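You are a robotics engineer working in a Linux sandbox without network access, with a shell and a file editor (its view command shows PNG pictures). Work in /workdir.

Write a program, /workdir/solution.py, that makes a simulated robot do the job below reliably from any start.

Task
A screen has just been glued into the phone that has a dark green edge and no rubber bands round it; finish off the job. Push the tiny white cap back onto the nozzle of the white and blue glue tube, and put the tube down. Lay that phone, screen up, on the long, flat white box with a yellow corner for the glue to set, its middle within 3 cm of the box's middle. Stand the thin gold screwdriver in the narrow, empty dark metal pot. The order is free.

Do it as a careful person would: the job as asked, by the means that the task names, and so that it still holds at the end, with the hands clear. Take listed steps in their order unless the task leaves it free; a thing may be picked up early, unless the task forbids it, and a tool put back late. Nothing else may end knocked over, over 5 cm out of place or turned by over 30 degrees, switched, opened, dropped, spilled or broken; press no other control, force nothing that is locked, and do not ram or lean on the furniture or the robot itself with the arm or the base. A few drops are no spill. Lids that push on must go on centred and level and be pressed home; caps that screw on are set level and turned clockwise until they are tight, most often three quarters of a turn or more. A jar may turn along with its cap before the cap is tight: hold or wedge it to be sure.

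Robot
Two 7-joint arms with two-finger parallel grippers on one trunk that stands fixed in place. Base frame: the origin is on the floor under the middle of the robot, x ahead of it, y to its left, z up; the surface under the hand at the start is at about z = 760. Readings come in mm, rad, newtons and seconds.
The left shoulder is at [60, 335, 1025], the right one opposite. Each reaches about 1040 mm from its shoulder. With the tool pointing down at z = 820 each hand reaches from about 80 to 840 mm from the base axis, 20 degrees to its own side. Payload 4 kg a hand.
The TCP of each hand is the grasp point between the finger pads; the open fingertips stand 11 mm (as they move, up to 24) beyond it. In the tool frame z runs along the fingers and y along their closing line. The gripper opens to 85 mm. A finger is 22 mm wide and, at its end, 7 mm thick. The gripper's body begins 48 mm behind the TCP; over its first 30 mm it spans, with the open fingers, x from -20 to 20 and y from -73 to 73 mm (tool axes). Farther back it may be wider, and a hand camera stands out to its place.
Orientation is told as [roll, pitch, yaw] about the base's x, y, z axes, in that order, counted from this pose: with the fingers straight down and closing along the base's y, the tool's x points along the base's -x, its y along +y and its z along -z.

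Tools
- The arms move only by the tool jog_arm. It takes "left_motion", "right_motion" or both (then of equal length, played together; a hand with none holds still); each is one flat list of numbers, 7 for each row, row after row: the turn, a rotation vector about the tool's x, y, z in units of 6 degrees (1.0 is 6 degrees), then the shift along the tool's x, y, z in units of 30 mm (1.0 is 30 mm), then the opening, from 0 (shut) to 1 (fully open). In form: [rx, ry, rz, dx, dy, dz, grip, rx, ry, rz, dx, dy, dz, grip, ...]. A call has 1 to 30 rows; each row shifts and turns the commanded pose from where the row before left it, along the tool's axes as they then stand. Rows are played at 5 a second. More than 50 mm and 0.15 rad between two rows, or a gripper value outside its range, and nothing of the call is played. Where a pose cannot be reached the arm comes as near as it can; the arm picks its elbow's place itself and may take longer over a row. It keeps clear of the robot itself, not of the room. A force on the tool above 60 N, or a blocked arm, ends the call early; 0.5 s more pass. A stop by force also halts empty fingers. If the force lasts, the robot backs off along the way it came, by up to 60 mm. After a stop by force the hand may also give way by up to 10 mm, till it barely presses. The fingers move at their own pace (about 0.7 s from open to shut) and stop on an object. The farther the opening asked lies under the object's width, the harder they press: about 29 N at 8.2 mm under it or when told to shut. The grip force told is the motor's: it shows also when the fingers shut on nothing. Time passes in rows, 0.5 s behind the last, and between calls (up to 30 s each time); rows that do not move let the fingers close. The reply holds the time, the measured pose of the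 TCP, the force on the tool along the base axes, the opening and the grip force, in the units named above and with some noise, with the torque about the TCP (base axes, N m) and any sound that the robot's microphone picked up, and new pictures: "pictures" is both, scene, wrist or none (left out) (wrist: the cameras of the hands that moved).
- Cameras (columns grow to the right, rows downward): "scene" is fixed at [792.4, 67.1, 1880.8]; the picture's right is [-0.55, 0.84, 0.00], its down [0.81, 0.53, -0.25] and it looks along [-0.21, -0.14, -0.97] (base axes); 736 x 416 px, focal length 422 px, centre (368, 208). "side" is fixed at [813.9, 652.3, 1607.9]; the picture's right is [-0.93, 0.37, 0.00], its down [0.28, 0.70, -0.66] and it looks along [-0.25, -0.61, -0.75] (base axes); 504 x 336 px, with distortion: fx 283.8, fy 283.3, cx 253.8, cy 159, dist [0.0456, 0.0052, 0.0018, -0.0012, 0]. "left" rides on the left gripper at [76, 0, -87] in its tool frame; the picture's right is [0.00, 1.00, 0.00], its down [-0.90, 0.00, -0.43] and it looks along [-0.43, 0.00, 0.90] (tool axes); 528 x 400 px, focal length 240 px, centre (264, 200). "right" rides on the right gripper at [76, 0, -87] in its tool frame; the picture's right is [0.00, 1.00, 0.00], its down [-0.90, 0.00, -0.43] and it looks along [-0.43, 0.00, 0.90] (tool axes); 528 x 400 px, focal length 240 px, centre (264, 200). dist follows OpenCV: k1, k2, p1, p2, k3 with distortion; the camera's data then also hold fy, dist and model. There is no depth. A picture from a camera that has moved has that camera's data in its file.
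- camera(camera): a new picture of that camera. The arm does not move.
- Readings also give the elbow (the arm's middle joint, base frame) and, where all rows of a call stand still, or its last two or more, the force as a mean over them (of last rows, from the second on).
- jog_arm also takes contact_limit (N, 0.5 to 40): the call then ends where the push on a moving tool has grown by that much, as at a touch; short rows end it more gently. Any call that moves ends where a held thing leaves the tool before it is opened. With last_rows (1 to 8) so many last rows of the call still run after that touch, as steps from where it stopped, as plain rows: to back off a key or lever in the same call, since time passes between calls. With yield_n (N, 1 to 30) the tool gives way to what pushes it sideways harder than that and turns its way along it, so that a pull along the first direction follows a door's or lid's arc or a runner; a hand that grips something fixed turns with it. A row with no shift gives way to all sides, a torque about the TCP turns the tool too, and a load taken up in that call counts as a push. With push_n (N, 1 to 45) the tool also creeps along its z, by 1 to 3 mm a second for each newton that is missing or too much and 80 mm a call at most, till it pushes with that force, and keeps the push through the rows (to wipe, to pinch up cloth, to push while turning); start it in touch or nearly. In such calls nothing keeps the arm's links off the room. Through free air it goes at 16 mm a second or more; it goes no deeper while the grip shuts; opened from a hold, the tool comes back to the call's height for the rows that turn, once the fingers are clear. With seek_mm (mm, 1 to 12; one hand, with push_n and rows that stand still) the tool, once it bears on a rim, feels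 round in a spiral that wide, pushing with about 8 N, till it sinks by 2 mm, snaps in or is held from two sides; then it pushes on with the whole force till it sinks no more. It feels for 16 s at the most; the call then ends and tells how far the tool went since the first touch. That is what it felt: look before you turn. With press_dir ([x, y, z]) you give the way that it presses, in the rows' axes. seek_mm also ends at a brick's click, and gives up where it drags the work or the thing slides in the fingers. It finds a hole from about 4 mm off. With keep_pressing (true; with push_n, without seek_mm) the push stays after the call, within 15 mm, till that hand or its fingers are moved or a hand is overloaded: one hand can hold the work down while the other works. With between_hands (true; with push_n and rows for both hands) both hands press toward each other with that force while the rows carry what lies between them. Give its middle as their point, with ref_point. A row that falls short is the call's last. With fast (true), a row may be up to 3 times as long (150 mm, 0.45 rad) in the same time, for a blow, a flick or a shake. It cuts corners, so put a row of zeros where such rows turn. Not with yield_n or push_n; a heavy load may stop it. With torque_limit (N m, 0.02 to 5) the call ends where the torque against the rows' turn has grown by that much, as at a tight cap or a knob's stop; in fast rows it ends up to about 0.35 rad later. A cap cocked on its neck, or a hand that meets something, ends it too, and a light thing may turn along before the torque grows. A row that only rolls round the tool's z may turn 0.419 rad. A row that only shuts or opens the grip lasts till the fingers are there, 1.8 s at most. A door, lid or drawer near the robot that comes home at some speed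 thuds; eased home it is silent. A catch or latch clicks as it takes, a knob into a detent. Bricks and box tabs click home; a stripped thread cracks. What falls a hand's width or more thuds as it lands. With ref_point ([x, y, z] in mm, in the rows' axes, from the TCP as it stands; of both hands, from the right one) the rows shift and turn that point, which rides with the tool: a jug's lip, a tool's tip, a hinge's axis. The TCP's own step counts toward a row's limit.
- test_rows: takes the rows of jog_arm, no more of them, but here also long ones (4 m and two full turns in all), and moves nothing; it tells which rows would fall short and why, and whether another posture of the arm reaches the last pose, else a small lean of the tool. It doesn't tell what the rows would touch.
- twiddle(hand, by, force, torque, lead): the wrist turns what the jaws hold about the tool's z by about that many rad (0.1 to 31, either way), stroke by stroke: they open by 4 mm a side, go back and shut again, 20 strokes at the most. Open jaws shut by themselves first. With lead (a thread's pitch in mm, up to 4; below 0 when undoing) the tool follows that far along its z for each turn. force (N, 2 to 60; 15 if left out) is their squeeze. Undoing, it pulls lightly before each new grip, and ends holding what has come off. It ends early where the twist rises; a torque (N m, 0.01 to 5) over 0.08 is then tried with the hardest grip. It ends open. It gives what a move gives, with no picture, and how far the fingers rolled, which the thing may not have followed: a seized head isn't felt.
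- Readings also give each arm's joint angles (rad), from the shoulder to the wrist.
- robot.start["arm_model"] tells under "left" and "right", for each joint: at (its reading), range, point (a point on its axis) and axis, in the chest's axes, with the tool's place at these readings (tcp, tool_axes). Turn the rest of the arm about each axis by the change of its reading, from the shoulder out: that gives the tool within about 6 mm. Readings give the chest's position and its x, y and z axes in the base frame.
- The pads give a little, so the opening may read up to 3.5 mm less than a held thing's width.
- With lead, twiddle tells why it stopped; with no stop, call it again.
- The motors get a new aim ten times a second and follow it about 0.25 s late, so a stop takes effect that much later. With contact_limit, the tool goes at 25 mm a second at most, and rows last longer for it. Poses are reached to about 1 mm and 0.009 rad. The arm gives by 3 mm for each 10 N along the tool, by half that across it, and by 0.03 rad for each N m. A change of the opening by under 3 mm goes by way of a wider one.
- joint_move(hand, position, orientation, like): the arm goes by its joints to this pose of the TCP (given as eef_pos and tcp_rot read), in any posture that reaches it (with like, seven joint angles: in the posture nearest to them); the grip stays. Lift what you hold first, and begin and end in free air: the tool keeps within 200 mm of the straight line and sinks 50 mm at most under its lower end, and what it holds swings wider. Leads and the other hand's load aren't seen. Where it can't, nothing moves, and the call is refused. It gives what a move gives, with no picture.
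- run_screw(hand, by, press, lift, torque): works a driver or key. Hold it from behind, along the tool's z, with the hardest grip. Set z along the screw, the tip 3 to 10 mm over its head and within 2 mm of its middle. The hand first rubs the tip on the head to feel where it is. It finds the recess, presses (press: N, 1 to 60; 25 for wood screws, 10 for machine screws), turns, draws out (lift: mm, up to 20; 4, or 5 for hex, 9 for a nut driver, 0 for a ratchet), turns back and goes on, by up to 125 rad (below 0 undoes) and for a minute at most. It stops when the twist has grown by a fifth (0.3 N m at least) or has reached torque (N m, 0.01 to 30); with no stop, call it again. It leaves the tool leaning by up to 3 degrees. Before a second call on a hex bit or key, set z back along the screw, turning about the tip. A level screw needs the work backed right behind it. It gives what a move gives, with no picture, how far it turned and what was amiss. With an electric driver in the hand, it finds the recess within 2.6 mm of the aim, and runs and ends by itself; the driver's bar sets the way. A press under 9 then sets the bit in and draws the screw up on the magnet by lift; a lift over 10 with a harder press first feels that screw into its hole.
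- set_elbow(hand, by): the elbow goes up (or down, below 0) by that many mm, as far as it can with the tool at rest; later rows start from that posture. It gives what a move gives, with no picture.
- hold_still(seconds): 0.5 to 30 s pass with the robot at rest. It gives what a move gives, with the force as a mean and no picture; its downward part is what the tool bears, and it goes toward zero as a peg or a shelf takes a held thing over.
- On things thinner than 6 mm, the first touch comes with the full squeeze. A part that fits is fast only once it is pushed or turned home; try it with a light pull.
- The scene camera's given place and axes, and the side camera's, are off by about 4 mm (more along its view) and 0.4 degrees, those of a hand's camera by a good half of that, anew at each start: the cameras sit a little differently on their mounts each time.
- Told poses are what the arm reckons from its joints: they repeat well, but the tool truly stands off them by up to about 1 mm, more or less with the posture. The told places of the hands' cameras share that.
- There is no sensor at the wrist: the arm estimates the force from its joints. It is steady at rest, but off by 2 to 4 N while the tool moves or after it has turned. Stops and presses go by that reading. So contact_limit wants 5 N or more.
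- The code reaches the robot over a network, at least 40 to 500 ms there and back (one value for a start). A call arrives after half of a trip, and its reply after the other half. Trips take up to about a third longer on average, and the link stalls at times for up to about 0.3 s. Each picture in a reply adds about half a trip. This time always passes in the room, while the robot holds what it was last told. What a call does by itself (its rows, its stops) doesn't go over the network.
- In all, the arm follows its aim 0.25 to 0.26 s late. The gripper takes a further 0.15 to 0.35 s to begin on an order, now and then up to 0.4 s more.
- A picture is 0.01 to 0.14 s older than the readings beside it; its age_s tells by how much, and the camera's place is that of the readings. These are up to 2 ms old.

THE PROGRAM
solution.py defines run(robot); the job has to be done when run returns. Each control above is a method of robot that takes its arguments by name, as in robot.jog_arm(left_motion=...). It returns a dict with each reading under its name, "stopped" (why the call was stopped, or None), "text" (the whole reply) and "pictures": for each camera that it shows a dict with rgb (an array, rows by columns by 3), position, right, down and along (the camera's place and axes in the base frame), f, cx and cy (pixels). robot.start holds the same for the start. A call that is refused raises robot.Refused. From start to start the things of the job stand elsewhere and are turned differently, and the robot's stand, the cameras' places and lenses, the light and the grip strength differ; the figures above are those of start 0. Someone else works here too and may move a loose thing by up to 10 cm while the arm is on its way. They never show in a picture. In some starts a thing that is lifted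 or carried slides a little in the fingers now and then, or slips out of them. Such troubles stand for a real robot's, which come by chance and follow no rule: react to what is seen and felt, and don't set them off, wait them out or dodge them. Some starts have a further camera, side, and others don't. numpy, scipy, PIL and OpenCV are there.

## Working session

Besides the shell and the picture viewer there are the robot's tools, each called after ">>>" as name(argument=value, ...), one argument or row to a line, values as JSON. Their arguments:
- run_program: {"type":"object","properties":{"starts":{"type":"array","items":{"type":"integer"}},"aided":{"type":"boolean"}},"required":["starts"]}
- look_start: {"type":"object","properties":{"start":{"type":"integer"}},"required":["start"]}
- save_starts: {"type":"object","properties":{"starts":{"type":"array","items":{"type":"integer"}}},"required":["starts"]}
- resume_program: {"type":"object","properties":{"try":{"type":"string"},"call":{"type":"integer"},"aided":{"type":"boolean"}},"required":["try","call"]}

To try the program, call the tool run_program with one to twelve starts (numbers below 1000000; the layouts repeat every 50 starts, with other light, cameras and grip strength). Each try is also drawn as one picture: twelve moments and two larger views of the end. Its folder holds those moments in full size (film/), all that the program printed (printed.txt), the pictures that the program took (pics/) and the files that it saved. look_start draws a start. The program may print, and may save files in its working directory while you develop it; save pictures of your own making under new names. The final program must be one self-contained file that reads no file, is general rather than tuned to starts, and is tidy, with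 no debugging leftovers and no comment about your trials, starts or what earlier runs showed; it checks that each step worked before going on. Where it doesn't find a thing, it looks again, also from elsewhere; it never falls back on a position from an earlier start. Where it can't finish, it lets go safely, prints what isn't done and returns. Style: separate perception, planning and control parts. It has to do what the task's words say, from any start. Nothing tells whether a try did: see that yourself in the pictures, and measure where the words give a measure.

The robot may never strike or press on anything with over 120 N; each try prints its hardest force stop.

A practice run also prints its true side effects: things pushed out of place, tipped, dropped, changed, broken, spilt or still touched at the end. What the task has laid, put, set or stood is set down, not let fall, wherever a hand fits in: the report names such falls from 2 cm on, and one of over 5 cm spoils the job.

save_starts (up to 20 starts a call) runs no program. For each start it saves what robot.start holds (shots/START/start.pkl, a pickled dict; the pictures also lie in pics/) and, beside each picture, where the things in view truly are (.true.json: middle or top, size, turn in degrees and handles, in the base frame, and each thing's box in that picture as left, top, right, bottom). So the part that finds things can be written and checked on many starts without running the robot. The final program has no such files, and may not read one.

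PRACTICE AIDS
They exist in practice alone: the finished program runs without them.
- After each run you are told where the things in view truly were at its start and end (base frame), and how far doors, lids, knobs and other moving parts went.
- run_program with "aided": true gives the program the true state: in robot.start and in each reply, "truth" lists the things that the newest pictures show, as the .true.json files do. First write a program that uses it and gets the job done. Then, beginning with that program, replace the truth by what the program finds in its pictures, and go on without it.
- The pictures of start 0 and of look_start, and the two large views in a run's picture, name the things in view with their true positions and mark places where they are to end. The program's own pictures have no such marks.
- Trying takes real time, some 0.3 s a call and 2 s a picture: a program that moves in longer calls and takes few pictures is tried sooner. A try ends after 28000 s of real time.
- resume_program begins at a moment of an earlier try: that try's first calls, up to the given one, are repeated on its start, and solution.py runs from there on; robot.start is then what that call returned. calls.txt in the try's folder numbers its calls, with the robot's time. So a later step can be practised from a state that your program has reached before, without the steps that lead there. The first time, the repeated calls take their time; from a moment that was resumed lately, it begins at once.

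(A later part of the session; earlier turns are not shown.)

```bash
cd /workdir && cat src/00_base.py src/05_things.py src/18_bench.py src/20_kin.py
```

```text
"""Finish a phone repair: cap the glue tube, stand the screwdriver in its pot, lay the phone on its box.

Lengths are in mm and angles in radians. Poses are 4 x 4 matrices, in the base frame unless named otherwise.
The file has four parts: perception, planning, control and the job that strings them together.
"""
import copy
import functools
import itertools
import re
from dataclasses import dataclass, field, replace

import cv2
import numpy as np
from scipy import ndimage, optimize, spatial
from scipy.spatial.transform import Rotation, Slerp

BENCH_Z = 760.0
SIDES = ("left", "right")
OUTWARD = {"left": 1, "right": -1}
X, Y, Z = np.eye(3)
TOOL_DOWN = np.diag([-1.0, 1.0, -1.0])
FULL_GAP = 85.0
CAMERA_MOUNT = np.array([76.0, 0.0, -87.0])
CAMERA_AXIS = np.array([-0.43, 0.0, 0.9])


class Trouble(Exception):
    """A step did not work out."""


class Slip(Trouble):
    """A thing has left the fingers."""

    def __init__(self, thing):
        super().__init__(f"the {thing.name} is not in the fingers")
        self.thing = thing


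def unit(v):
    v = np.asarray(v, float)
    return v / np.linalg.norm(v, axis=-1, keepdims=True)


def turn(axis, angle):
    return Rotation.from_rotvec(unit(axis) * angle).as_matrix()


def turn_vector(rotation):
    return Rotation.from_matrix(rotation).as_rotvec()


def heading(yaw):
    return np.array([np.cos(yaw), np.sin(yaw), 0.0])


def wrap(angle, period=2 * np.pi):
    return (angle + period / 2) % period - period / 2


def frame(position, rotation=np.eye(3)):
    pose = np.eye(4)
    pose[:3, :3], pose[:3, 3] = rotation, position
    return pose


def axes_from(z, x):
    """The rotation with this z axis whose x axis comes nearest to the given one."""
    z = unit(z)
    x = unit(x - z * (x @ z))
    return np.column_stack([x, np.cross(z, x), z])


def shifted(pose, by):
    return frame(pose[:3, 3] + by, pose[:3, :3])


def apply(pose, points):
    return np.asarray(points, float) @ pose[:3, :3].T + pose[:3, 3]


def between(a, b, share):
    step = Rotation.from_rotvec(share * turn_vector(a[:3, :3].T @ b[:3, :3])).as_matrix()
    return frame(a[:3, 3] + share * (b[:3, 3] - a[:3, 3]), a[:3, :3] @ step)


def pose_gap(a, b):
    """Distance and angle between two poses."""
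    return np.linalg.norm(a[:3, 3] - b[:3, 3]), np.linalg.norm(turn_vector(a[:3, :3].T @ b[:3, :3]))


def finger_reach(gap):
    """How far the fingertips stand beyond the TCP at this opening."""
    return float(np.interp(gap, [0, 9, 20, 40, 60, 74.5, 85], [23.9, 24.3, 24.1, 22.6, 19.0, 15.3, 11.0]))


# Length, width and height of each thing. Its x axis runs along its length: to the nozzle, the tip or the mouth.
SIZES = {"tube": (102, 42, 24), "cap": (18, 11, 11), "driver": (100, 8, 8),
         "phone": (158, 74, 8), "box": (190, 95, 18), "pot": (32, 32, 70)}
# A tapering thing lies with its x axis rising by this angle and its middle at this height.
TAPERS = {"tube": (np.radians(6), 8.0), "cap": (np.radians(5), 5.0)}
POT_FLOOR = 3.0


@dataclass
class Thing:
    name: str
    pose: np.ndarray
    size: tuple

    @classmethod
    def lying(cls, name, place, yaw, base=BENCH_Z):
        size, rotation = SIZES[name], turn(Z, yaw)
        height = size[2] / 2
        if name in TAPERS:
            rise, height = TAPERS[name]
            rotation = rotation @ turn(Y, -rise)
        return cls(name, frame([place[0], place[1], base + height], rotation), size)

    @classmethod
    def standing(cls, name, place, yaw=0.0, base=BENCH_Z):
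        size = SIZES[name]
        return cls(name, frame([place[0], place[1], base + size[0] / 2], turn(Z, yaw) @ turn(Y, np.pi / 2)), size)

    def resting(self, place, yaw):
        """The same thing, the same way up, elsewhere on the bench."""
        return (Thing.standing if self.upright else Thing.lying)(self.name, place, yaw)

    def at(self, pose):
        return Thing(self.name, pose, self.size)

    @property
    def centre(self):
        return self.pose[:3, 3]

    @property
    def axis(self):
        return self.pose[:3, 0]

    @property
    def front(self):
        return self.centre + self.axis * self.size[0] / 2

    @property
    def yaw(self):
        return np.arctan2(-self.pose[0, 1], self.pose[1, 1])

    @property
    def upright(self):
        return abs(self.axis[2]) > 0.7

    @property
    def raised(self):
        """Whether it rests, wholly or in part, on something else than the bench."""
        return self.centre[2] > self.resting(self.centre, self.yaw).centre[2] + 0.5

    def corners(self):
        return apply(self.pose, np.array(list(itertools.product((-0.5, 0.5), repeat=3))) * self.size)

    def points(self):
        grid = [np.linspace(-s / 2, s / 2, 2 + int(s / 12)) for s in self.size]
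        return apply(self.pose, np.array(list(itertools.product(*grid))))

    def distance(self, points):
        outside = np.abs((points - self.centre) @ self.pose[:3, :3]) - np.array(self.size) / 2
        return np.linalg.norm(np.maximum(outside, 0), axis=-1) + np.minimum(outside.max(-1), 0)


def cap_seat(tube_pose):
    """The pose of the cap when it sits on the tube."""
    return tube_pose @ frame([(SIZES["tube"][0] + SIZES["cap"][0]) / 2, 0, 0], turn(Z, np.pi))


def hand_parts(gap):
    """The hand as prisms in the tool frame, each given by two rectangles (x from, x to, y from, y to, z).

    The first two are the finger pads.
    """
    tip, half = finger_reach(gap), gap / 2
    knuckle = 46 + 27 * gap / FULL_GAP
    finger = [[(-11, 11, half, half + 7.5, tip), (-11, 11, half, half + 7.5, tip - 38)],
              [(-9, 9, half + 7, half + 12, tip - 9), (-11, 11, half + 7, half + 18, tip - 38)],
              [(-19, 19, half + 2, half + 21, tip - 38), (-20, 20, 8, knuckle, -62)]]
    parts = [[(a, b, s * c, s * d, z) for a, b, c, d, z in part] for part in finger for s in (1, -1)]
    for rectangle, near, far in [((-20, 20, -knuckle, knuckle), -57, -78), ((-34, 34, -34, 34), -78, -310),
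                                 ((38, 101, -14, 14), -76, -112), ((38, 87, -48, 48), -137, -165),
                                 ((-58, -38, -15, 15), -77, -115)]:
        parts.append([(*rectangle, near), (*rectangle, far)])
    return [np.array([[[(x, y, r[4]) for y in r[2:4]] for x in r[:2]] for r in part], float) for part in parts]


@dataclass
class Bench:
    """What is known of the bench: the x of its near edge, the job's things and other things."""
    near_edge: float = 0.0
    things: dict = field(default_factory=dict)
    clutter: list = field(default_factory=list)
    capped: bool = False
    potted: bool = False
    DEPTH = 272.0

    def __getitem__(self, name):
        if name not in self.things:
            raise Trouble(f"the {name} was not found")
        return self.things[name]

    @property
    def missing(self):
        stowed = {"cap": self.capped, "driver": self.potted}
        return [name for name in SIZES if name not in self.things and not stowed.get(name)]

    def distance(self, points, ignore=()):
        others = [thing for name, thing in self.things.items() if name not in ignore] + self.clutter
        if self.potted and "pot" in self.things:
            others.append(Thing("handle", shifted(self["pot"].pose, Z * 53), (48, 48, 36)))
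        return min([np.inf] + [thing.distance(points).min() for thing in others])

    def has_room(self, thing, space, margin=28.0):
        """Whether a thing would lie this far from all others and, with a margin, that far within the bench."""
        points = thing.points()
        depth = points[:, 0] - self.near_edge
        inside = depth.min() > 22 and (not margin or depth.max() < self.DEPTH - margin)
        return inside and self.distance(points, [thing.name]) > space


# ======================================================================================================
# Planning
# ======================================================================================================

class Kinematics:
    """Forward and inverse kinematics of one arm, for many poses at once."""

    REST = np.array([0.0, 0.8, 0.0, 1.1, 0.0, 1.2, 0.0])
    LEAST_BEND = 0.33

    def __init__(self, model, chest):
        self.at = np.array(model["at"])
        self.limits = np.array(model["range"])
        self.limits[3, 0] = self.LEAST_BEND - 0.1
        self.points = apply(chest, model["point"])
        self.axes = unit(np.array(model["axis"]) @ chest[:3, :3].T)
        tool_axes = np.array(model["tool_axes"])
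        self.tool = chest @ frame(model["tcp"], axes_from(tool_axes[2], tool_axes[0]))
        self.shoulder = self.points[1]

    def forward(self, joints):
        """Tool poses, and the points and axes of the joints, for rows of joint angles."""
        moved = np.tile(np.eye(4), (len(joints), 1, 1))
        points, axes = [], []
        for point, axis, angles in zip(self.points, self.axes, (joints - self.at).T):
            points.append(moved[:, :3, :3] @ point + moved[:, :3, 3])
            axes.append(moved[:, :3, :3] @ axis)
            step = np.tile(np.eye(4), (len(joints), 1, 1))
            step[:, :3, :3] = Rotation.from_rotvec(np.outer(angles, axis)).as_matrix()
            step[:, :3, 3] = point - step[:, :3, :3] @ point
            moved = moved @ step
        return moved @ self.tool, np.stack(points, 1), np.stack(axes, 1)

    def solve(self, targets):
        """Joint angles with the elbow up, and how far they stay from their limits (below 0: out of reach)."""
        targets = np.asarray(targets).reshape(-1, 4, 4)
        joints = np.tile(self.REST, (len(targets), 1))
        for _ in range(30):
            tool, points, axes = self.forward(joints)
            error = np.hstack([(targets[:, :3, 3] - tool[:, :3, 3]) / 300,
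                               turn_vector(targets[:, :3, :3] @ tool[:, :3, :3].transpose(0, 2, 1))])
            jacobian = np.concatenate([np.cross(axes, tool[:, None, :3, 3] - points) / 300, axes], 2)
            normal = jacobian @ jacobian.transpose(0, 2, 1) + np.diag([1e-4, 1e-4, 1, 1e-4, 1e-4, 1e-4, 1e-4])
            pull = (jacobian @ error[:, :, None])[:, :, 0]
            pull[:, 2] -= joints[:, 2]
            step = np.linalg.solve(normal, pull[:, :, None])[:, :, 0]
            step /= np.maximum(1, np.abs(step[:, :6]).max(1, keepdims=True) / 0.4)
            joints += step
            joints[:, :6] = np.clip(joints[:, :6], *self.limits[:6].T)
            joints[:, 6] = wrap(joints[:, 6])
        margin = np.minimum(joints - self.limits[:, 0], self.limits[:, 1] - joints).min(1) - 0.1
        margin[np.linalg.norm(error, axis=1) > 0.004] = -1
        return joints, margin

    def yaw_between(self, start, end):
        """The turn about the vertical that the tool makes when the joints go straight from start to end."""
        tool = self.forward(np.linspace(start, end, 25))[0][:, :3, :3]
        return turn_vector(tool[1:] @ tool[:-1].transpose(0, 2, 1))[:, 2].sum()


def straight_path(start, end, yaw_hint=0.0):
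    """Poses along a straight line, turning about the vertical in the sense that is nearest to the hint."""
    _, _, qz, qw = Rotation.from_matrix(end[:3, :3] @ start[:3, :3].T).as_quat()
    yaw = yaw_hint + wrap(2 * np.arctan2(qz, qw) - yaw_hint)
    lean = turn_vector(turn(Z, -yaw) @ end[:3, :3] @ start[:3, :3].T)
    way = end[:3, 3] - start[:3, 3]
    count = 1 + int(max(np.linalg.norm(way) / 30, np.hypot(yaw, np.linalg.norm(lean)) / 0.13))
    return [frame(start[:3, 3] + way * s, turn(Z, yaw * s) @ Rotation.from_rotvec(lean * s).as_matrix() @ start[:3, :3])
            for s in np.linspace(0, 1, count + 1)]


def timed(path, step):
    """The path as runs of up to 30 rows, each of which speeds up and slows down gently, and tilts the tool little."""
    gaps = np.array([pose_gap(a, b) for a, b in zip(path, path[1:])])
    progress = np.concatenate([[0], np.cumsum(np.maximum(gaps[:, 0] / step, gaps[:, 1] / 0.13) + 1e-6)])
    turning = Slerp(progress, Rotation.from_matrix(np.array(path)[:, :3, :3]))
    tilt = np.linalg.norm(np.diff(np.array(path)[:, :3, 2], axis=0), axis=1).sum()
    bounds = np.linspace(0, progress[-1], 2 + int(max(progress[-1] / 25, tilt / 0.75)))
    runs = []
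    for first, last in zip(bounds, bounds[1:]):
        count = int(np.ceil(last - first + min(3, 2 * np.sqrt(last - first))))
        speeds = np.minimum(np.minimum(np.arange(count), np.arange(count)[::-1]) + 1, 4)
        stations = np.minimum(first + (last - first) * np.cumsum([*speeds, 0]) / speeds.sum(), last)
        places = np.column_stack([np.interp(stations, progress, row) for row in np.array(path)[:, :3, 3].T])
        runs.append([frame(*pose) for pose in zip(places, turning(stations).as_matrix())])
    return runs
```

```bash
cd /workdir && cat src/22_plan.py
```

```text
@functools.lru_cache(maxsize=64)
def hand_points(gap):
    """Points that fill the finger pads, and points that fill the rest of the hand."""
    clouds = []
    for part in hand_parts(gap):
        for axis in range(3):
            near, far = part.take(0, axis), part.take(1, axis)
            count = 2 + int(np.linalg.norm(far - near, axis=-1).max() / (6 if len(clouds) < 2 else 16))
            part = np.linspace(near, far, count, axis=axis)
        clouds.append(part.reshape(-1, 3))
    return np.vstack(clouds[:2]), np.vstack(clouds[2:])


def hand_boxes(tool, gap):
    """A hand as obstacles for the other one."""
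    bounds = [(part.min((0, 1, 2)), part.max((0, 1, 2))) for part in hand_parts(gap)]
    return [Thing("hand", tool @ frame((low + high) / 2), tuple(high - low)) for low, high in bounds]


def leaning(yaw, lean):
    """The tool pointing down and leaning towards this heading, with its camera on that side."""
    return axes_from(heading(yaw) * np.sin(lean) - Z * np.cos(lean), heading(yaw))


def pinch_pose(spot, yaw, lean, width, lowest):
    """The tool pose whose pads hold the spot squarely, with the fingertips ending at the height lowest."""
    rotation, slope = leaning(yaw, lean), max(abs(lean), 1e-3)
    depth = spot[2] - lowest
    towards = np.sign(lean) if lean else 1.0
    middle = (min(22 * np.cos(slope), depth / np.tan(slope)) - depth * np.tan(slope)) / 2
    corner = spot - heading(yaw) * towards * middle - Z * depth
    return frame(corner - rotation @ [-11 * towards, 0, finger_reach(width)], rotation)


@dataclass
class Grip:
    """How a kind of thing is held: its width there, the range of gaps that mean it is held, the opening to come
    with, the fingertips' height over its support, and the opening that is asked while it is carried."""
    width: float
    least: float
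    most: float
    opening: float
    floor: float
    squeeze: float = 0.0


# Thin things are taken with the fingertips aimed this far up, so that they surely rest on the bench.
TOUCH_DOWN = -2.3
# The cap is carried lightly: a hard squeeze would shoot such a cone far away if it slipped.
GRIPS = {"tube": Grip(35, 15, 45, 56, -0.3), "cap": Grip(10.5, 9.7, 14, 24, 1.0, squeeze=8.7),
         "driver": Grip(7, 2.5, 12, 26, TOUCH_DOWN), "phone": Grip(74, 60, 79, 85, -0.3)}
HOVER = 60.0
# How far before its seat the cap is held for a last look.
STANDOFF = 50.0


@dataclass
class Grasp:
    side: str
    tool: np.ndarray
    thing: Thing
    cost: float

    def tool_for(self, thing_pose):
        return thing_pose @ np.linalg.inv(self.thing.pose) @ self.tool

    def load(self, thing, tool):
        """The thing in the tool frame after the fingers, really standing at tool, have centred and squared it."""
        pose = np.linalg.inv(self.tool) @ self.thing.pose
        pose[[0, 2], 3] = apply(np.linalg.inv(tool), thing.centre)[[0, 2]]
        return thing.at(pose)


@dataclass
class Push:
    side: str
    start: np.ndarray
    way: np.ndarray
    outcome: Thing


class Planner:
    """Chooses grasps, places and paths that the arms reach and that keep clear of what is on the bench."""

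    REACH = 715.0
    HAND_LENGTH = 309.5
    SIDE_LIMIT = 650.0

    def __init__(self, kinematics, bench):
        self.kinematics, self.bench = kinematics, bench

    def among(self, obstacles):
        """The planner for the same bench with these further things around."""
        return Planner(self.kinematics, replace(self.bench, clutter=self.bench.clutter + obstacles))

    def without(self, name):
        """The planner for the same bench once this thing has been taken away."""
        things = {key: thing for key, thing in self.bench.things.items() if key != name}
        return Planner(self.kinematics, replace(self.bench, things=things))

    def clearance(self, tool, gap, ignore=(), load=None, side_limit=SIDE_LIMIT):
        """The least distance from the hand, and from points that it carries, to the things around."""
        pads, body = (apply(tool, cloud) for cloud in hand_points(gap))
        points = np.vstack([pads, body] + ([] if load is None else [apply(tool, load)]))
        if np.abs(points[:, 1]).max() > side_limit:
            return -np.inf
        return min(self.bench.distance(points, ignore), 2 * (body[:, 2].min() - BENCH_Z - TOUCH_DOWN))

    def costs(self, side, tools, gap, ignore=(), rise=HOVER, least=5.0):
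        """What each tool pose costs, coming down on it from this much higher; infinite where it can't be taken."""
        tools = np.array(tools)
        raised = tools.copy()
        raised[:, 2, 3] += rise
        joints, margin = self.kinematics[side].solve(np.concatenate([tools, raised]))
        margin = np.minimum(margin, 2.75 - np.abs(joints[:, 6])).reshape(2, -1).min(0)
        crossing = -OUTWARD[side] * np.stack([tools[:, 1, 3], tools[:, 1, 3] - self.HAND_LENGTH * tools[:, 1, 2]])
        costs = np.full(len(tools), np.inf)
        for k in np.flatnonzero((margin > 0) & (crossing[0] < 290) & (crossing[1] < 270)):
            room = min(self.clearance(shifted(tools[k], Z * up), gap, ignore) for up in (0, 30))
            if room > least:
                costs[k] = 2 * max(0, 0.3 - margin[k]) + max(0, 20 - room) / 12 + max(0, crossing[:, k].max()) / 500
        return costs

    def within_reach(self, side, tool):
        """The pose, drawn level towards the shoulder as far as is needed to reach it."""
        arm = tool[:3, 3] - tool[:3, 2] * self.HAND_LENGTH - self.kinematics[side].shoulder
        excess = np.linalg.norm(arm[:2]) - np.sqrt(max(self.REACH ** 2 - arm[2] ** 2, 0))
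        return shifted(tool, -unit(arm * [1, 1, 0]) * max(excess, 0))

    def overhead(self, side, tool):
        """The pose, raised well over everything on the bench."""
        return self.within_reach(side, shifted(tool, Z * max(0, BENCH_Z + 230 - tool[2, 3])))

    def viewpoint(self, thing):
        """The side and the tool pose for a close look at a small thing from above, or None."""
        choices = list(itertools.product(np.radians([0, 40, -40, 80, -80]), np.radians([25.5, 40]), (175, 225)))
        tools = []
        for yaw, lean, distance in choices:
            rotation = leaning(yaw, lean)
            tools.append(frame(thing.centre - rotation @ (CAMERA_MOUNT + CAMERA_AXIS * distance), rotation))
        for side in reversed(SIDES):
            costs = self.costs(side, tools, FULL_GAP, rise=20, least=20) + np.abs(choices) @ [0.3, 1, 0.02]
            if costs.min() < np.inf:
                return side, tools[costs.argmin()]
        return None

    @staticmethod
    def parking(side):
        return frame([440, OUTWARD[side] * 430, BENCH_Z + 240], leaning(0, 0.2))

    def route(self, side, start, joints, end, gap, load=None, ignore=()):
        """The lowest clear path between two poses that keeps the wrist within its range, or None."""
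        kinematics = self.kinematics[side]
        hint = kinematics.yaw_between(joints, kinematics.solve(end)[0][0])
        cloud = np.vstack([*hand_points(gap)] + ([] if load is None else [load]))
        level = straight_path(start, end, hint)
        far = pose_gap(start, end)[0] > 60 or pose_gap(start, end)[1] > 0.3
        floor = BENCH_Z + (25 if load is not None or not far else 115)
        for lift in range(0, 161, 20):
            lows = np.array([apply(pose, cloud)[:, 2].min() for pose in level])
            path = [self.within_reach(side, shifted(pose, Z * max(0, floor + lift - low)))
                    for pose, low in zip(level, lows)]
            *rooms, first, last = (self.clearance(pose, gap, ignore, load, self.SIDE_LIMIT + 30)
                                   for pose in path + [start, end])
            if min(rooms) > (25 if far else min(15, first - 1, last - 1)):
                return path + [end]
        return None

    def grasps(self, thing, sides, along, yaws, leans, liked_lean):
        """The grasps of a thing at a spot along its length, best first. Leans are in degrees."""
        grip, flat = GRIPS[thing.name], thing.resting(thing.centre, thing.yaw)
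        floor = TOUCH_DOWN if thing.name == "cap" and not thing.upright else grip.floor
        choices = list(itertools.product(yaws, leans))
        tools = [thing.pose @ np.linalg.inv(flat.pose)
                 @ pinch_pose(flat.centre + flat.axis * along, yaw, np.radians(lean), grip.width, BENCH_Z + floor)
                 for yaw, lean in choices]
        # The fingertips may come right down on what a raised thing lies on.
        probes = [shifted(tool, Z * (4.5 - floor) * thing.raised) for tool in tools]
        found = [Grasp(side, tool, thing, cost + abs(lean - liked_lean) / 60) for side in sides
                 for tool, (_, lean), cost in zip(tools, choices, self.costs(side, probes, grip.opening, [thing.name], least=3))
                 if cost < np.inf]
        return sorted(found, key=lambda grasp: grasp.cost)

    def middle_grasps(self, thing):
        """Any grasp across a thing, as near to its middle as there is room for."""
        yaws = thing.yaw + np.radians(range(0, 360, 45 if thing.upright else 180))
        for along in {"tube": (10, 25, -8), "driver": (-12, 6, -36), "phone": (0, 22, -22, 40, -40), "cap": (0,)}[thing.name]:
            grasps = self.grasps(thing, SIDES, along, yaws, range(-15, 51, 5), 0)
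            if grasps:
                return grasps
        return []

    def tube_grasp(self, tube):
        """A grasp for the left hand that leaves the nozzle free and in its camera's view, or None."""
        return next(iter(self.grasps(tube, ["left"], -5, [tube.yaw + np.pi], range(0, 41, 5), 0)), None)

    def capping(self, cap, tube_grasp):
        """A grasp for the right hand that leaves the cap's mouth free, and the meeting that follows it, or None."""
        if cap.upright:
            choices = [(0, np.radians(range(0, 360, 15)), leans) for leans in ((0, 5, 10), (15, 20, 25, 30))]
        else:
            choices = [(-4.5, [cap.yaw + off], (0, 5, -5)) for off in (0, np.pi)]
        for along, yaws, leans in choices:
            grasps = self.without("tube").grasps(cap, ["right"], along, yaws, leans, 0)
            if grasps and (meeting := self.meeting(tube_grasp, grasps[0])):
                return grasps[0], *meeting
        return None

    def driver_grasps(self, driver):
        """Grasps at the handle's end, with the tip in the camera's view."""
        return self.grasps(driver, SIDES, -36, [driver.yaw], range(20, 51, 5), 30)

    def placement(self, grasp, targets, ignore=(), rise=HOVER):
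        """The best of the (thing's pose, cost) targets for this grasp, as (cost, thing's pose)."""
        tools = [grasp.tool_for(pose) for pose, _ in targets]
        costs = self.costs(grasp.side, tools, GRIPS[grasp.thing.name].opening, [grasp.thing.name, *ignore], rise)
        costs += [cost for _, cost in targets]
        return costs.min(), targets[costs.argmin()][0]

    def transfer(self, grasps, place):
        """The grasp that is best both for picking and for the placement that place(grasp) finds, or None."""
        totals = [grasp.cost + place(grasp)[0] for grasp in grasps]
        return grasps[int(np.argmin(totals))] if totals and min(totals) < np.inf else None

    def into_pot(self, grasp):
        pot = self.bench["pot"]
        targets = [(Thing.standing("driver", pot.centre, yaw, BENCH_Z + POT_FLOOR).pose, 0.0)
                   for yaw in np.radians(range(0, 360, 12))]
        return self.placement(grasp, targets, ["pot"], rise=95)

    def onto_box(self, grasp):
        box = self.bench["box"]
        targets = [(Thing.lying("phone", box.centre, box.yaw + off, BENCH_Z + box.size[2]).pose,
                    1.5 * abs(wrap(off, np.pi))) for off in np.radians(range(0, 360, 6))]
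        return self.placement(grasp, targets, ["box"], rise=45)

    def driver_grasp(self, driver):
        return self.transfer(self.driver_grasps(driver), self.into_pot)

    def phone_grasp(self, phone):
        on_wood = phone.centre[0] < self.bench.near_edge + Bench.DEPTH - 20
        return self.transfer(self.middle_grasps(phone), self.onto_box) if on_wood else None

    def meeting(self, tube_grasp, cap_grasp):
        """Where the cap is pushed onto the tube, as the poses of the two when joined, or None.

        It is as low, as far from the bench's edges and as near to where the cap is taken as can be.
        """
        strains, tubes, caps = stances(tube_grasp, cap_grasp)
        cap_y, ignore = cap_grasp.thing.centre[1], ["tube", "cap"]
        places = sorted(((abs(depth - Bench.DEPTH / 2) + abs(y - cap_y) / 3 + height) / 120, self.bench.near_edge + depth, y, BENCH_Z + height)
                        for depth in (65, 100, 135, 170) for y in range(-200, 241, 55) for height in (50, 85, 130)
                        if np.hypot(self.bench.near_edge + depth - cap_grasp.thing.centre[0], y - cap_y) > 90)
        best, least = None, np.inf
        for remoteness, *mouth in places:
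            move = frame(mouth)
            costs = strains + remoteness
            for side, grasp, poses, back in (("left", tube_grasp, tubes, 0), ("right", cap_grasp, caps, 0),
                                             ("right", cap_grasp, caps, STANDOFF)):
                if (hopeful := costs < least - 0.2).any():
                    tools = grasp.tool_for(move @ poses[hopeful] @ frame([-back, 0, 0]))
                    costs[hopeful] += self.costs(side, tools, GRIPS[grasp.thing.name].opening, ignore, rise=20, least=15)
            for k in np.argsort(costs)[:20]:
                if costs[k] < least - 0.2 and self.can_meet(tube_grasp, move @ tubes[k], cap_grasp, move @ caps[k]):
                    best, least = (move @ tubes[k], move @ caps[k]), costs[k]
        return best

    def can_meet(self, tube_grasp, tube_pose, cap_grasp, cap_pose):
        """Whether the left hand can wait with the tube while the right one takes the cap and brings it, staying low."""
        tube, lifted = tube_grasp.thing.at(tube_pose), shifted(cap_grasp.tool, Z * 35)
        if min(self.bench.distance(tube.points(), ["tube", "cap"]), tube.corners()[:, 2].min() - BENCH_Z) < 12:
            return False
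        gap, waiting = GRIPS["cap"].opening, [tube, *hand_boxes(tube_grasp.tool_for(tube_pose), GRIPS["tube"].width)]
        coming = np.vstack([apply(shifted(lifted, Z * up), cloud) for up in (-35, 40, 120) for cloud in hand_points(gap)])
        if Bench(clutter=waiting).distance(coming) < 35:
            return False
        end = cap_grasp.tool_for(cap_pose @ frame([-STANDOFF, 0, 0]))
        path = self.among(waiting).route("right", lifted, self.kinematics["right"].solve(lifted)[0][0], end, gap,
                                         apply(np.linalg.inv(cap_grasp.tool), cap_grasp.thing.points()), ["tube", "cap"])
        return path is not None and max(pose[2, 3] for pose in path) < max(lifted[2, 3], end[2, 3]) + 45

    @staticmethod
    def cap_tool(tube, cap_grasp, back, offset):
        """The tool pose that holds the cap's mouth in line with the nozzle, this far before its seat.

        The offset runs across the nozzle, along the finger pads.
        """
        cap = cap_grasp.thing
        rotation = axes_from(-tube.axis, cap.pose[:3, 1]) @ axes_from(X, Y).T
        tool = cap_grasp.tool_for(frame(tube.front + tube.axis * (cap.size[0] / 2 + back), rotation))
        return shifted(tool, np.cross(tube.axis, tool[:3, 1]) * offset)

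    def free_places(self, thing, yaws, near):
        """The thing as it would rest on free places of the bench, those near this point first."""
        spots = [(self.bench.near_edge + depth, y) for depth in range(70, 221, 30) for y in range(-420, 421, 30)]
        spots.sort(key=lambda spot: np.linalg.norm(spot - near[:2]))
        places = (thing.resting(spot, yaw) for spot, yaw in itertools.product(spots, yaws))
        return (place for place in places if self.bench.has_room(place, 22))

    def relocation(self, thing, suits):
        """A grasp and a free place on the bench from which the thing can be taken as suits(thing) demands."""
        grasps = self.middle_grasps(thing)
        near = 0.7 * np.array([self.bench.near_edge + 110, 0, BENCH_Z]) + 0.3 * thing.centre
        yaws = np.radians([0] if thing.upright else [45, 0, 90, 135, 180, 225, 270, 315])
        for goal in itertools.islice(self.free_places(thing, yaws, near), 200 if grasps else 0):
            if suits(goal):
                grasp = self.transfer(grasps, lambda grasp: self.placement(grasp, [(goal.pose, 0.0)]))
                if grasp:
                    return grasp, goal
        return None

    def unblocking(self, thing):
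        """The relocation of a neighbour that keeps the hands from this thing, or None."""
        for name in sorted(GRIPS.keys() & self.bench.things.keys() - {thing.name}):
            neighbour = self.bench[name]
            if neighbour.distance(thing.points()).min() < 70:
                freed = self.without(name)
                if freed.middle_grasps(thing) or freed.push(thing, freed.middle_grasps):
                    relocation = self.relocation(neighbour, lambda goal: thing.distance(goal.points()).min() > 110)
                    if relocation:
                        return relocation
        return None

    def near_home(self, grasp, home):
        """The best placement of a thing on, or just beside, the place where it used to rest."""
        targets = []
        for dx, dy, off in itertools.product((0, -18, 18), (0, -18, 18), (0, -0.2, 0.2)):
            place = home.resting(home.centre + [dx, dy, 0], home.yaw + off)
            if self.bench.distance(place.points(), [home.name]) > 8:
                targets.append((place.pose, np.hypot(dx, dy) / 30 + 2 * abs(off)))
        return self.placement(grasp, targets) if targets else (np.inf, None)

    def anywhere(self, grasp, origin):
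        """A pose in which a held thing can be put down: where it came from, or else on a free place nearby."""
        cost, pose = self.near_home(grasp, origin)
        places = self.free_places(origin, origin.yaw + np.radians([0, 45, -45, 90, -90]), grasp.thing.centre)
        while cost == np.inf:
            targets = [(place.pose, k / 20) for k, place in enumerate(itertools.islice(places, 20))]
            if not targets:
                return origin.pose
            cost, pose = self.placement(grasp, targets)
        return pose

    def push(self, thing, suits):
        """A push with shut fingers after which a lying thing suits, or else at least lies nearer or more freely."""
        def room(stage):
            return self.bench.distance(stage.points(), [thing.name])

        def merit(stage):
            return min(room(stage), 30) - max(stage.centre[0] - self.bench.near_edge - 130, 0)

        fallback, most, space = None, merit(thing) + 3, min(6, room(thing) - 1.5)
        for touches in pushing_spots(thing):
            for distance, (touch, way) in itertools.product((25, 40, 55, 70, 90, 110), touches):
                sweep = slide(thing, touch, way * distance)
                if not all(self.bench.has_room(stage, space, margin=0) for stage in sweep):
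                    continue
                done = suits(sweep[-1]) and suits(sweep[-2])
                if (done or merit(sweep[-1]) > most) and (push := self.push_from(touch, way, distance, sweep[-1])):
                    if done:
                        return push
                    fallback, most = push, merit(sweep[-1])
        return fallback

    def push_from(self, touch, across, distance, outcome):
        yaw, run_up = np.arctan2(-across[1], -across[0]), 12.0
        choices = list(itertools.product(np.radians([0, 15, -15, 30, -30]), np.radians(range(0, 51, 5))))
        tools = []
        for off, lean in choices:
            rotation = leaning(yaw + off, lean)
            corner = touch - across * (run_up + 6 * np.tan(lean) + 7 * abs(np.sin(off)))
            tools.append(frame([*corner[:2], BENCH_Z + 2] - rotation @ [-11, 0, finger_reach(0)], rotation))
        way = across * (distance + run_up)
        best, least = None, np.inf
        for side in SIDES:
            costs = (self.costs(side, tools, 0, [outcome.name]) + [abs(off) + lean for off, lean in choices]
                     + self.costs(side, [shifted(tool, way) for tool in tools], 0, [outcome.name]))
            if costs.min() < least:
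                best, least = Push(side, tools[costs.argmin()], way, outcome), costs.min()
        return best


def strain(side, tools):
    """How awkward tool poses are: tilted, pointing back or outward, the camera not looking down past the fingers."""
    camera_side, along = tools[..., :3, 0], tools[..., :3, 2]
    sight = tools[..., :3, :3] @ unit(Z * 18 - CAMERA_MOUNT)
    return (0.4 * np.arccos(-along[..., 2].clip(-1, 1)) ** 2 + 1.5 * np.maximum(-along[..., 0], 0) - 0.3 * along[..., 0]
            + np.maximum(OUTWARD[side] * along[..., 1], 0) + 1 + sight[..., 2] + 0.2 * (1 - camera_side[..., 0]))


def stances(tube_grasp, cap_grasp):
    """The easiest ways to hold the tube and the cap joined at the origin with the hands apart.

    Returns their strains, the tube's poses and the cap's poses.
    """
    spins = np.array([frame([0, 0, 0], turn(X, angle)) for angle in np.radians(range(0, 360, 15))])
    tube = frame([-SIZES["tube"][0] / 2, 0, 0])
    left = spatial.cKDTree(apply(tube_grasp.tool_for(tube), np.vstack(hand_points(GRIPS["tube"].width))))
    right = np.vstack(hand_points(GRIPS["cap"].opening))
    seats = np.array([seat for seat in cap_seat(tube) @ spins
                      if left.query(apply(cap_grasp.tool_for(seat), right))[0].min() > 12]).reshape(-1, 4, 4)
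    turns = np.concatenate([frame([0, 0, 0], turn(Z, yaw) @ turn(Y, -rise)) @ spins
                            for yaw in np.radians(range(0, 360, 30)) for rise in np.radians([0, 15, 30, 45])])
    tubes, caps = np.repeat(turns @ tube, len(seats), 0), (turns[:, None] @ seats).reshape(-1, 4, 4)
    strains = strain("left", tube_grasp.tool_for(tubes)) + strain("right", cap_grasp.tool_for(caps))
    easiest = np.argsort(strains)[:240:2]
    return strains[easiest], tubes[easiest], caps[easiest]


def pushing_spots(thing):
    """Where a thing can be touched and which way it is pushed from there: on its far side, its near side, its ends."""
    along = heading(thing.yaw) * thing.size[0] / 2
    across = heading(thing.yaw + np.pi / 2) * thing.size[1] / 2
    across *= -np.sign(across[0])
    for side in (1, -1):
        yield [(thing.centre + along * share - across * side, unit(across) * side) for share in (0.7, -0.7, 0.4, -0.4, 0)]
    if thing.name == "phone":
        yield [(thing.centre - along * end - across * share, unit(along * end + across * share * slant))
               for end in (1, -1) for share in (0.55, -0.55) for slant in (1, 1.7)]


def slide(thing, touch, way):
    """The stages that a flat thing passes when one point of it is pushed along the bench."""
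    steps = int(np.linalg.norm(way) / 8) + 1
    gyration = (0.38 * np.hypot(*thing.size[:2])) ** 2
    grabbed = apply(np.linalg.inv(thing.pose), touch)
    stages = [thing]
    for _ in range(steps):
        now = stages[-1]
        lever = now.pose[:3, :3] @ grabbed
        sideways = np.array([-lever[1], lever[0]])
        shift = np.linalg.solve(np.eye(2) + np.outer(sideways, sideways) / gyration, way[:2] / steps)
        stages.append(Thing.lying(thing.name, now.centre[:2] + shift, now.yaw + sideways @ shift / gyration))
    return stages
```

```bash
cd /workdir && cat src/30_control.py dev/fuzz.py
```

```text
# ======================================================================================================
# Control
# ======================================================================================================

class Hand:
    """One arm with its gripper. It keeps track of the commanded pose, from which the robot counts its rows."""

    def __init__(self, rig, side):
        self.rig, self.side = rig, side
        self.aim = self.pose
        self.opening = FULL_GAP
        self.load = None

    def reading(self, name):
        return self.rig.readings[f"{self.side}_{name}"]

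    @property
    def pose(self):
        rotation = Rotation.from_euler("xyz", self.reading("tcp_rot")).as_matrix() @ TOOL_DOWN
        return frame(self.reading("eef_pos"), rotation)

    @property
    def gap(self):
        return self.reading("finger_gap")

    @property
    def joints(self):
        return np.array(self.reading("joint angles"))

    @property
    def held(self):
        """The thing in the fingers, in the base frame."""
        return self.load.at(self.pose @ self.load.pose)

    @held.setter
    def held(self, thing):
        self.load = thing.at(np.linalg.inv(self.pose) @ thing.pose)

    @property
    def grasp(self):
        return Grasp(self.side, self.pose, self.held, 0.0)

    def is_at(self, pose, within):
        distance, angle = pose_gap(self.pose, pose)
        return distance < within and angle < within / 100

    def play(self, poses, **options):
        """Plays one run of rows. Returns whether it went on to its end."""
        rows = []
        for before, after in zip([self.aim] + poses, poses):
            step = np.linalg.inv(before) @ after
            rows += [*turn_vector(step[:3, :3]) / np.radians(6), *step[:3, 3] / 30, self.opening / FULL_GAP]
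        reply = self.rig.call("jog_arm", pictures="none", **{f"{self.side}_motion": np.array(rows).tolist()}, **options)
        if not reply["stopped"] and not self.is_at(poses[-1], 2.5):
            self.rig.call("hold_still", seconds=0.5)
        ended = not reply["stopped"] and ("contact_limit" in options or self.is_at(poses[-1], 8))
        self.aim = poses[-1] if ended else self.pose
        self.rig.check_loads()
        return ended

    def follow(self, path, step=40.0):
        """Follows a path through free air, where any standing error shows how the commanded pose really lies."""
        for run in timed([self.aim] + path, step):
            ended = self.play(run)
            self.tuck_elbow()
            if not ended:
                return False
        self.aim = between(self.aim, self.pose, 0.3 if self.is_at(self.aim, 1.5) else 0.8)
        return True

    def tuck_elbow(self):
        """Raises the elbow if it has swung out and down, where it could meet the wall."""
        _, y, z = self.reading("elbow")
        if OUTWARD[self.side] * y > 490 and z < 1300 and abs(self.joints[2]) > 0.8:
            self.rig.call("set_elbow", hand=self.side, by=150)
            self.rig.check_loads()

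    def move(self, target, step=25.0):
        for _ in range(2):
            if not self.follow([target], step):
                raise Trouble(f"the {self.side} arm was held up")
            if self.is_at(target, 1.5):
                return

    def feel(self, target, limit=8.0, step=8.0):
        """Moves slowly until the target is reached or something is touched. Returns whether it touched."""
        return not all(self.play(run, contact_limit=limit) for run in timed([self.aim, target], step))

    def set_opening(self, gap):
        self.opening = gap
        self.play([self.aim] * 3)

    def release(self):
        opening, self.load = GRIPS[self.load.name].opening, None
        self.set_opening(opening)

    def change_posture(self, target):
        """Goes to a pose by the joints, ending with the elbow up. Returns whether there was a way."""
        angles = Rotation.from_matrix(target[:3, :3] @ TOOL_DOWN).as_euler("xyz")
        joints = self.rig.kinematics[self.side].solve(target)[0][0]
        try:
            self.rig.call("joint_move", hand=self.side, position=target[:3, 3].tolist(),
                          orientation=angles.tolist(), like=joints.tolist())
        except Trouble:
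            return False
        self.aim = self.pose
        self.rig.check_loads()
        return True


class Rig:
    """The link to the robot, with its latest readings."""

    def __init__(self, robot):
        self.robot, self.readings, self.sounds = robot, dict(robot.start), []
        chest = frame(robot.start["chest position"], np.array(robot.start["chest axes"]).T)
        self.kinematics = {side: Kinematics(robot.start["arm_model"][side], chest) for side in SIDES}
        self.hands = {side: Hand(self, side) for side in SIDES}

    def call(self, control, **arguments):
        try:
            reply = getattr(self.robot, control)(**arguments)
        except self.robot.Refused as refusal:
            raise Trouble(f"{control} was refused ({refusal})") from refusal
        self.readings.update(reply)
        self.sounds += re.findall(r"\w+", str(reply.get("heard", "")))
        if reply.get("stopped"):
            for hand in self.hands.values():
                hand.aim = hand.pose
        return reply

    def check_loads(self):
        for hand in self.hands.values():
            if hand.load and hand.gap < GRIPS[hand.load.name].least:
                thing, hand.load = hand.held, None
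                raise Slip(thing)

    def picture(self, camera):
        return self.call("camera", camera=camera)["pictures"][camera]


"""fuzz.py from to [trouble]: random layouts, real Job logic, stub eyes, kinematic mock"""
import sys,glob,pickle,time,io,contextlib,traceback,os
import numpy as np
exec(compile(''.join(open(f).read() for f in sorted(glob.glob('/workdir/src/*.py'))),'src','exec'))
def NOTE(*a): pass
START=pickle.load(open('/workdir/shots/0/start.pkl','rb'))
def layout(rng):
    e=rng.choice([519,569,619]); dy=rng.choice([-50,0,50])
    th={'tube':Thing.lying('tube',(e+131,dy-111),np.pi),'cap':Thing.standing('cap',(e+111,dy-200))}
    cl=[Thing('clutter',frame([e+101,dy-330,766]),(40,46,12)),Thing('clutter',frame([e+131,dy-550,766]),(16,150,12))]
    R={'phone':((45,270),(-80,250)),'box':((70,265),(130,475)),'driver':((11,255),(-220,185)),'pot':((20,270),(-490,-70))}
    for n,(xs,ys) in R.items():
        while True:
            t=Thing.lying(n,(e+rng.uniform(*xs),dy+rng.uniform(*ys)),-np.pi/2 if n=='phone' else rng.uniform(-np.pi,np.pi))
            if t.corners()[:,0].min()>e-(30 if n=='box' else 13) and min(o.distance(t.points()).min() for o in [*th.values(),*cl])>(16 if n=='driver' else 19): break
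        th[n]=t
    return e,th,cl
class Mock:
    class Refused(Exception): pass
    def __init__(self,seed,trouble):
        self.rng=np.random.default_rng(seed); self.edge,self.th,self.cl=layout(self.rng); self.first=dict(self.th); self.start=START
        rig=Rig(self); self.kin=rig.kinematics; self.pose={s:h.pose for s,h in rig.hands.items()}; self.gap={s:85. for s in SIDES}
        self.held={s:None for s in SIDES}; self.capped=self.potted=False; self.n=0; self.notes=[]; self.trouble=trouble; self.q={}
        self.mover='m' in trouble; self.slips=[n for n in ('tube','cap','phone') if n[0] in trouble]
    def note(self,s):
        if s not in self.notes: self.notes.append(s)
    def sync(self):
        for s in SIDES:
            if self.held[s]: self.th[self.held[s].name]=self.held[s].at(self.pose[s]@self.held[s].pose)
        if self.capped and not self.held['right']: self.th['cap']=self.th['cap'].at(cap_seat(self.th['tube'].pose))
    def reply(self,stopped=None,heard='',moved=SIDES):
        self.n+=1; self.sync(); r=dict(stopped=stopped,heard=heard)
        for s in SIDES:
            if s in moved or s not in self.q:
                q,m=self.kin[s].solve(self.pose[s]); self.q[s]=q[0]
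                if m[0]<-0.1: self.note(f'unreachable {s} {self.pose[s][:3,3].round()}')
            r.update({s+'_eef_pos':self.pose[s][:3,3].tolist(),s+'_tcp_rot':Rotation.from_matrix(self.pose[s][:3,:3]@TOOL_DOWN).as_euler('xyz').tolist(),s+'_finger_gap':self.gap[s],s+'_joint angles':self.q[s],s+'_elbow':[0,0,1400]})
        return r
    def camera(self,camera): return dict(pictures={camera:None})
    def hold_still(self,seconds): return self.reply(moved=())
    def joint_move(self,hand,position,orientation,like):
        self.pose[hand]=frame(position,Rotation.from_euler('xyz',orientation).as_matrix()@TOOL_DOWN); return self.reply(moved=[hand])
    def drop(self,w,sp,turnby):
        for _ in range(200):
            t=Thing.lying(w.name,w.centre+self.rng.normal(0,sp,3),w.yaw+self.rng.normal(0,turnby))
            if all(o.distance(t.points()).min()>1 for n,o in self.th.items() if n not in(w.name,'box')+('cap',)*self.capped and o.centre[2]<800): break
            sp+=1
        self.th[w.name]=settled(t,self.th['box'],0) if w.name=='phone' else t; self.note(f'slip {w.name} d{t.centre[0]-self.edge:.0f} y{t.centre[1]:.0f} yaw{np.degrees(t.yaw):.0f}')
    def jog_arm(self,pictures,left_motion=None,right_motion=None,contact_limit=None):
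        s='left' if left_motion else 'right'; rows=np.array(left_motion or right_motion).reshape(-1,7); assert len(rows)<=30
        for r in rows:
            assert np.linalg.norm(r[3:6])*30<=50 and np.linalg.norm(r[:3])*np.radians(6)<=0.15,r
            old=self.pose[s]; self.pose[s]=old@frame(r[3:6]*30,Rotation.from_rotvec(r[:3]*np.radians(6)).as_matrix()); h=self.held[s]; way=(self.pose[s]-old)[:3,3]
            tip=apply(self.pose[s],[-11,0,24])
            if self.mover and not h and self.potted and self.th['phone'].distance(tip[None])[0]<110 and way[2]<-0.5:
                self.mover=False; p=self.th['phone']
                for _ in range(100):
                    t=Thing.lying('phone',p.centre+heading(self.rng.uniform(0,7))*self.rng.uniform(50,100),p.yaw)
                    if t.corners()[:,0].min()>self.edge and all(o.distance(t.points()).min()>5 for n,o in self.th.items() if n!='phone'):
                        self.th['phone']=t; self.note(f'moved d{t.centre[0]-self.edge:.0f} x{t.centre[0]:.0f} y{t.centre[1]:.0f}'); break
            if h:
                w=h.at(self.pose[s]@h.pose)
                if h.name in self.slips and w.centre[2]>795 and self.rng.random()<np.linalg.norm(way)/120 and not (h.name=='cap' and self.capped):
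                    self.slips.remove(h.name); self.held[s]=None; self.gap[s]=GRIPS[h.name].squeeze; self.drop(w,*{'cap':(35,3),'tube':(20,.5),'phone':(8,.15)}[h.name]); return self.reply('left')
                if h.name=='cap' and self.held['left'] and not self.capped and np.linalg.norm(w.centre-cap_seat(self.th['tube'].pose)[:3,3])<2.5:
                    self.capped=True; return self.reply('force','snap')
            pts=apply(self.pose[s],np.vstack([*hand_points(round(self.gap[s]))]+([h.points()] if h else [])))
            for n,t in [*self.th.items(),*enumerate(self.cl)]:
                if (h and n==h.name) or (n=='cap' and self.capped) or np.linalg.norm(t.centre-self.pose[s][:3,3])>300: continue
                if not h and self.gap[s]==0 and n in GRIPS and tip[2]<768 and abs(way[2])<0.2 and t.distance(tip[None])[0]<2 and way@(t.centre-tip)>0: self.th[n]=slide(t,tip,way)[-1]
                elif t.distance(pts).min()<-2.5:
                    if contact_limit and way[2]<-0.3 and not h: self.note(f'touch {n}'); self.pose[s]=old; return self.reply('force')
                    if not((h and (h.name,n) in(('driver','pot'),('cap','tube'))) or (self.gap[s]==0 and n in GRIPS) or (n in GRIPS and abs(self.gap[s]-GRIPS[n].opening)<1 and t.distance(self.pose[s][None,:3,3])[0]<30)): self.note(f'hit {n} holding {h and h.name}')
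            g=r[6]*85
            if h and g>GRIPS[h.name].width:
                self.sync(); self.held[s]=None; t=self.th[h.name]
                if h.name=='driver' and t.upright: self.potted=np.linalg.norm((t.centre-self.th['pot'].centre)[:2])<10
                elif h.name!='cap' or not self.capped:
                    f=t.resting(t.centre,t.yaw); self.th[h.name]=settled(f,self.th['box'],0) if h.name=='phone' else f
            if not h and g<10 and self.gap[s]>10:
                for n,t in self.th.items():
                    if n in GRIPS and t.distance(apply(self.pose[s],[[x,0,finger_reach(GRIPS[n].width)-3] for x in(-9,0,9)])).min()<3: self.held[s]=t.at(np.linalg.inv(self.pose[s])@t.pose)
            self.gap[s]=GRIPS[self.held[s].name].width if self.held[s] else g
        return self.reply(moved=[s])
class Blind:
    def without(self,*a): return self
def trial(seed,trouble):
    global find_held,sight_nozzle,driver_is_in
    m=Mock(seed,trouble); job=Job(m); b=job.bench; b.near_edge=m.edge; acts=[]
    def survey(shots):
        m.sync(); b.things={n:t for n,t in m.th.items() if not {'cap':m.capped,'driver':m.potted}.get(n) and (n=='phone' or 6<t.centre[0]-m.edge<272-(n in GRIPS)*6)}; b.clutter=list(m.cl); b.capped=m.capped
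    job.eyes.survey=survey; job.eyes.view=lambda *a: Blind(); job.eyes.is_still_there=lambda *a: True
    job.eyes.find_again=lambda t,v: m.th[t.name] if np.linalg.norm(m.th[t.name].centre-t.centre)<12 else None
    find_held=lambda t,*a: t; sight_nozzle=lambda t,v: t; driver_is_in=lambda *a: m.potted
    for nm in('pick','draw_near'):
        def w(nm=nm,f=getattr(job,nm)):
            def g(a): acts.append(a.thing.name[0] if nm=='pick' else 'push-'+a.outcome.name[0]); return f(a)
            return g
        setattr(job,nm,w())
    out=io.StringIO(); t0=time.time()
    with contextlib.redirect_stdout(out):
        try: job.run()
        except Exception: print('CRASH',traceback.format_exc())
    L=out.getvalue().strip().split('\n'); ok=L[-1]=='The job is done.' and not b.missing
    msgs=[f'{l[14:]}x{L.count(l)}' for l in dict.fromkeys(L[:-1])]
    print(seed,'ok' if ok else 'FAIL '+L[-1]+str(b.missing),f'{time.time()-t0:.0f}s',' '.join(acts),msgs or '',m.notes or '','' if ok else (m.edge,{n:(*t.centre[:2].round().astype(int).tolist(),round(np.degrees(t.yaw))) for n,t in m.th.items()}),flush=True)
    return m,job
if __name__=='__main__':
    for seed in eval(sys.argv[1]): trial(seed,sys.argv[2] if len(sys.argv)>2 else '')
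```

```bash
cd /workdir && nproc && timeout 550 python3 dev/fuzz.py "[24,93,2,88]" 2>&1 | cut -c1-700
```

```text
2
24 FAIL Not done: the screwdriver is not in the pot.[] 49s t c push-d push-d push-d push-d push-d push-d push-d push-d push-d push-d push-d push-d push-d push-d push-d push-d push-d push-d p push-d push-d push-d push-d push-d push-d push-d push-d push-d push-d push-d push-d push-d push-d push-d push-d push-d push-d push-d push-d push-d push-d push-d push-d push-d push-d push-d push-d push-d push-d ['the right hand has no clear way.x1', 'the driver is out of reach.x8']  (np.int64(569), {'tube': (700, -161, 180), 'cap': (640, -161, 0), 'phone': (738, 275, 25), 'box': (738, 275, 25), 'driver': (793, -235, 87), 'pot': (825, -527, 109)})
93 ok 12s t c push-d push-d push-d push-d push-d push-d push-d push-d d push-p p ['the driver is out of reach.x1'] ['unreachable right [629. -29. 854.]'] 
2 ok 97s t c t c t c d d p t c ['the right hand has no clear way.x3']  
88 ok 5s t c d p ['the right hand has no clear way.x1'] ['unreachable right [ 572. -308.  959.]'] 
```

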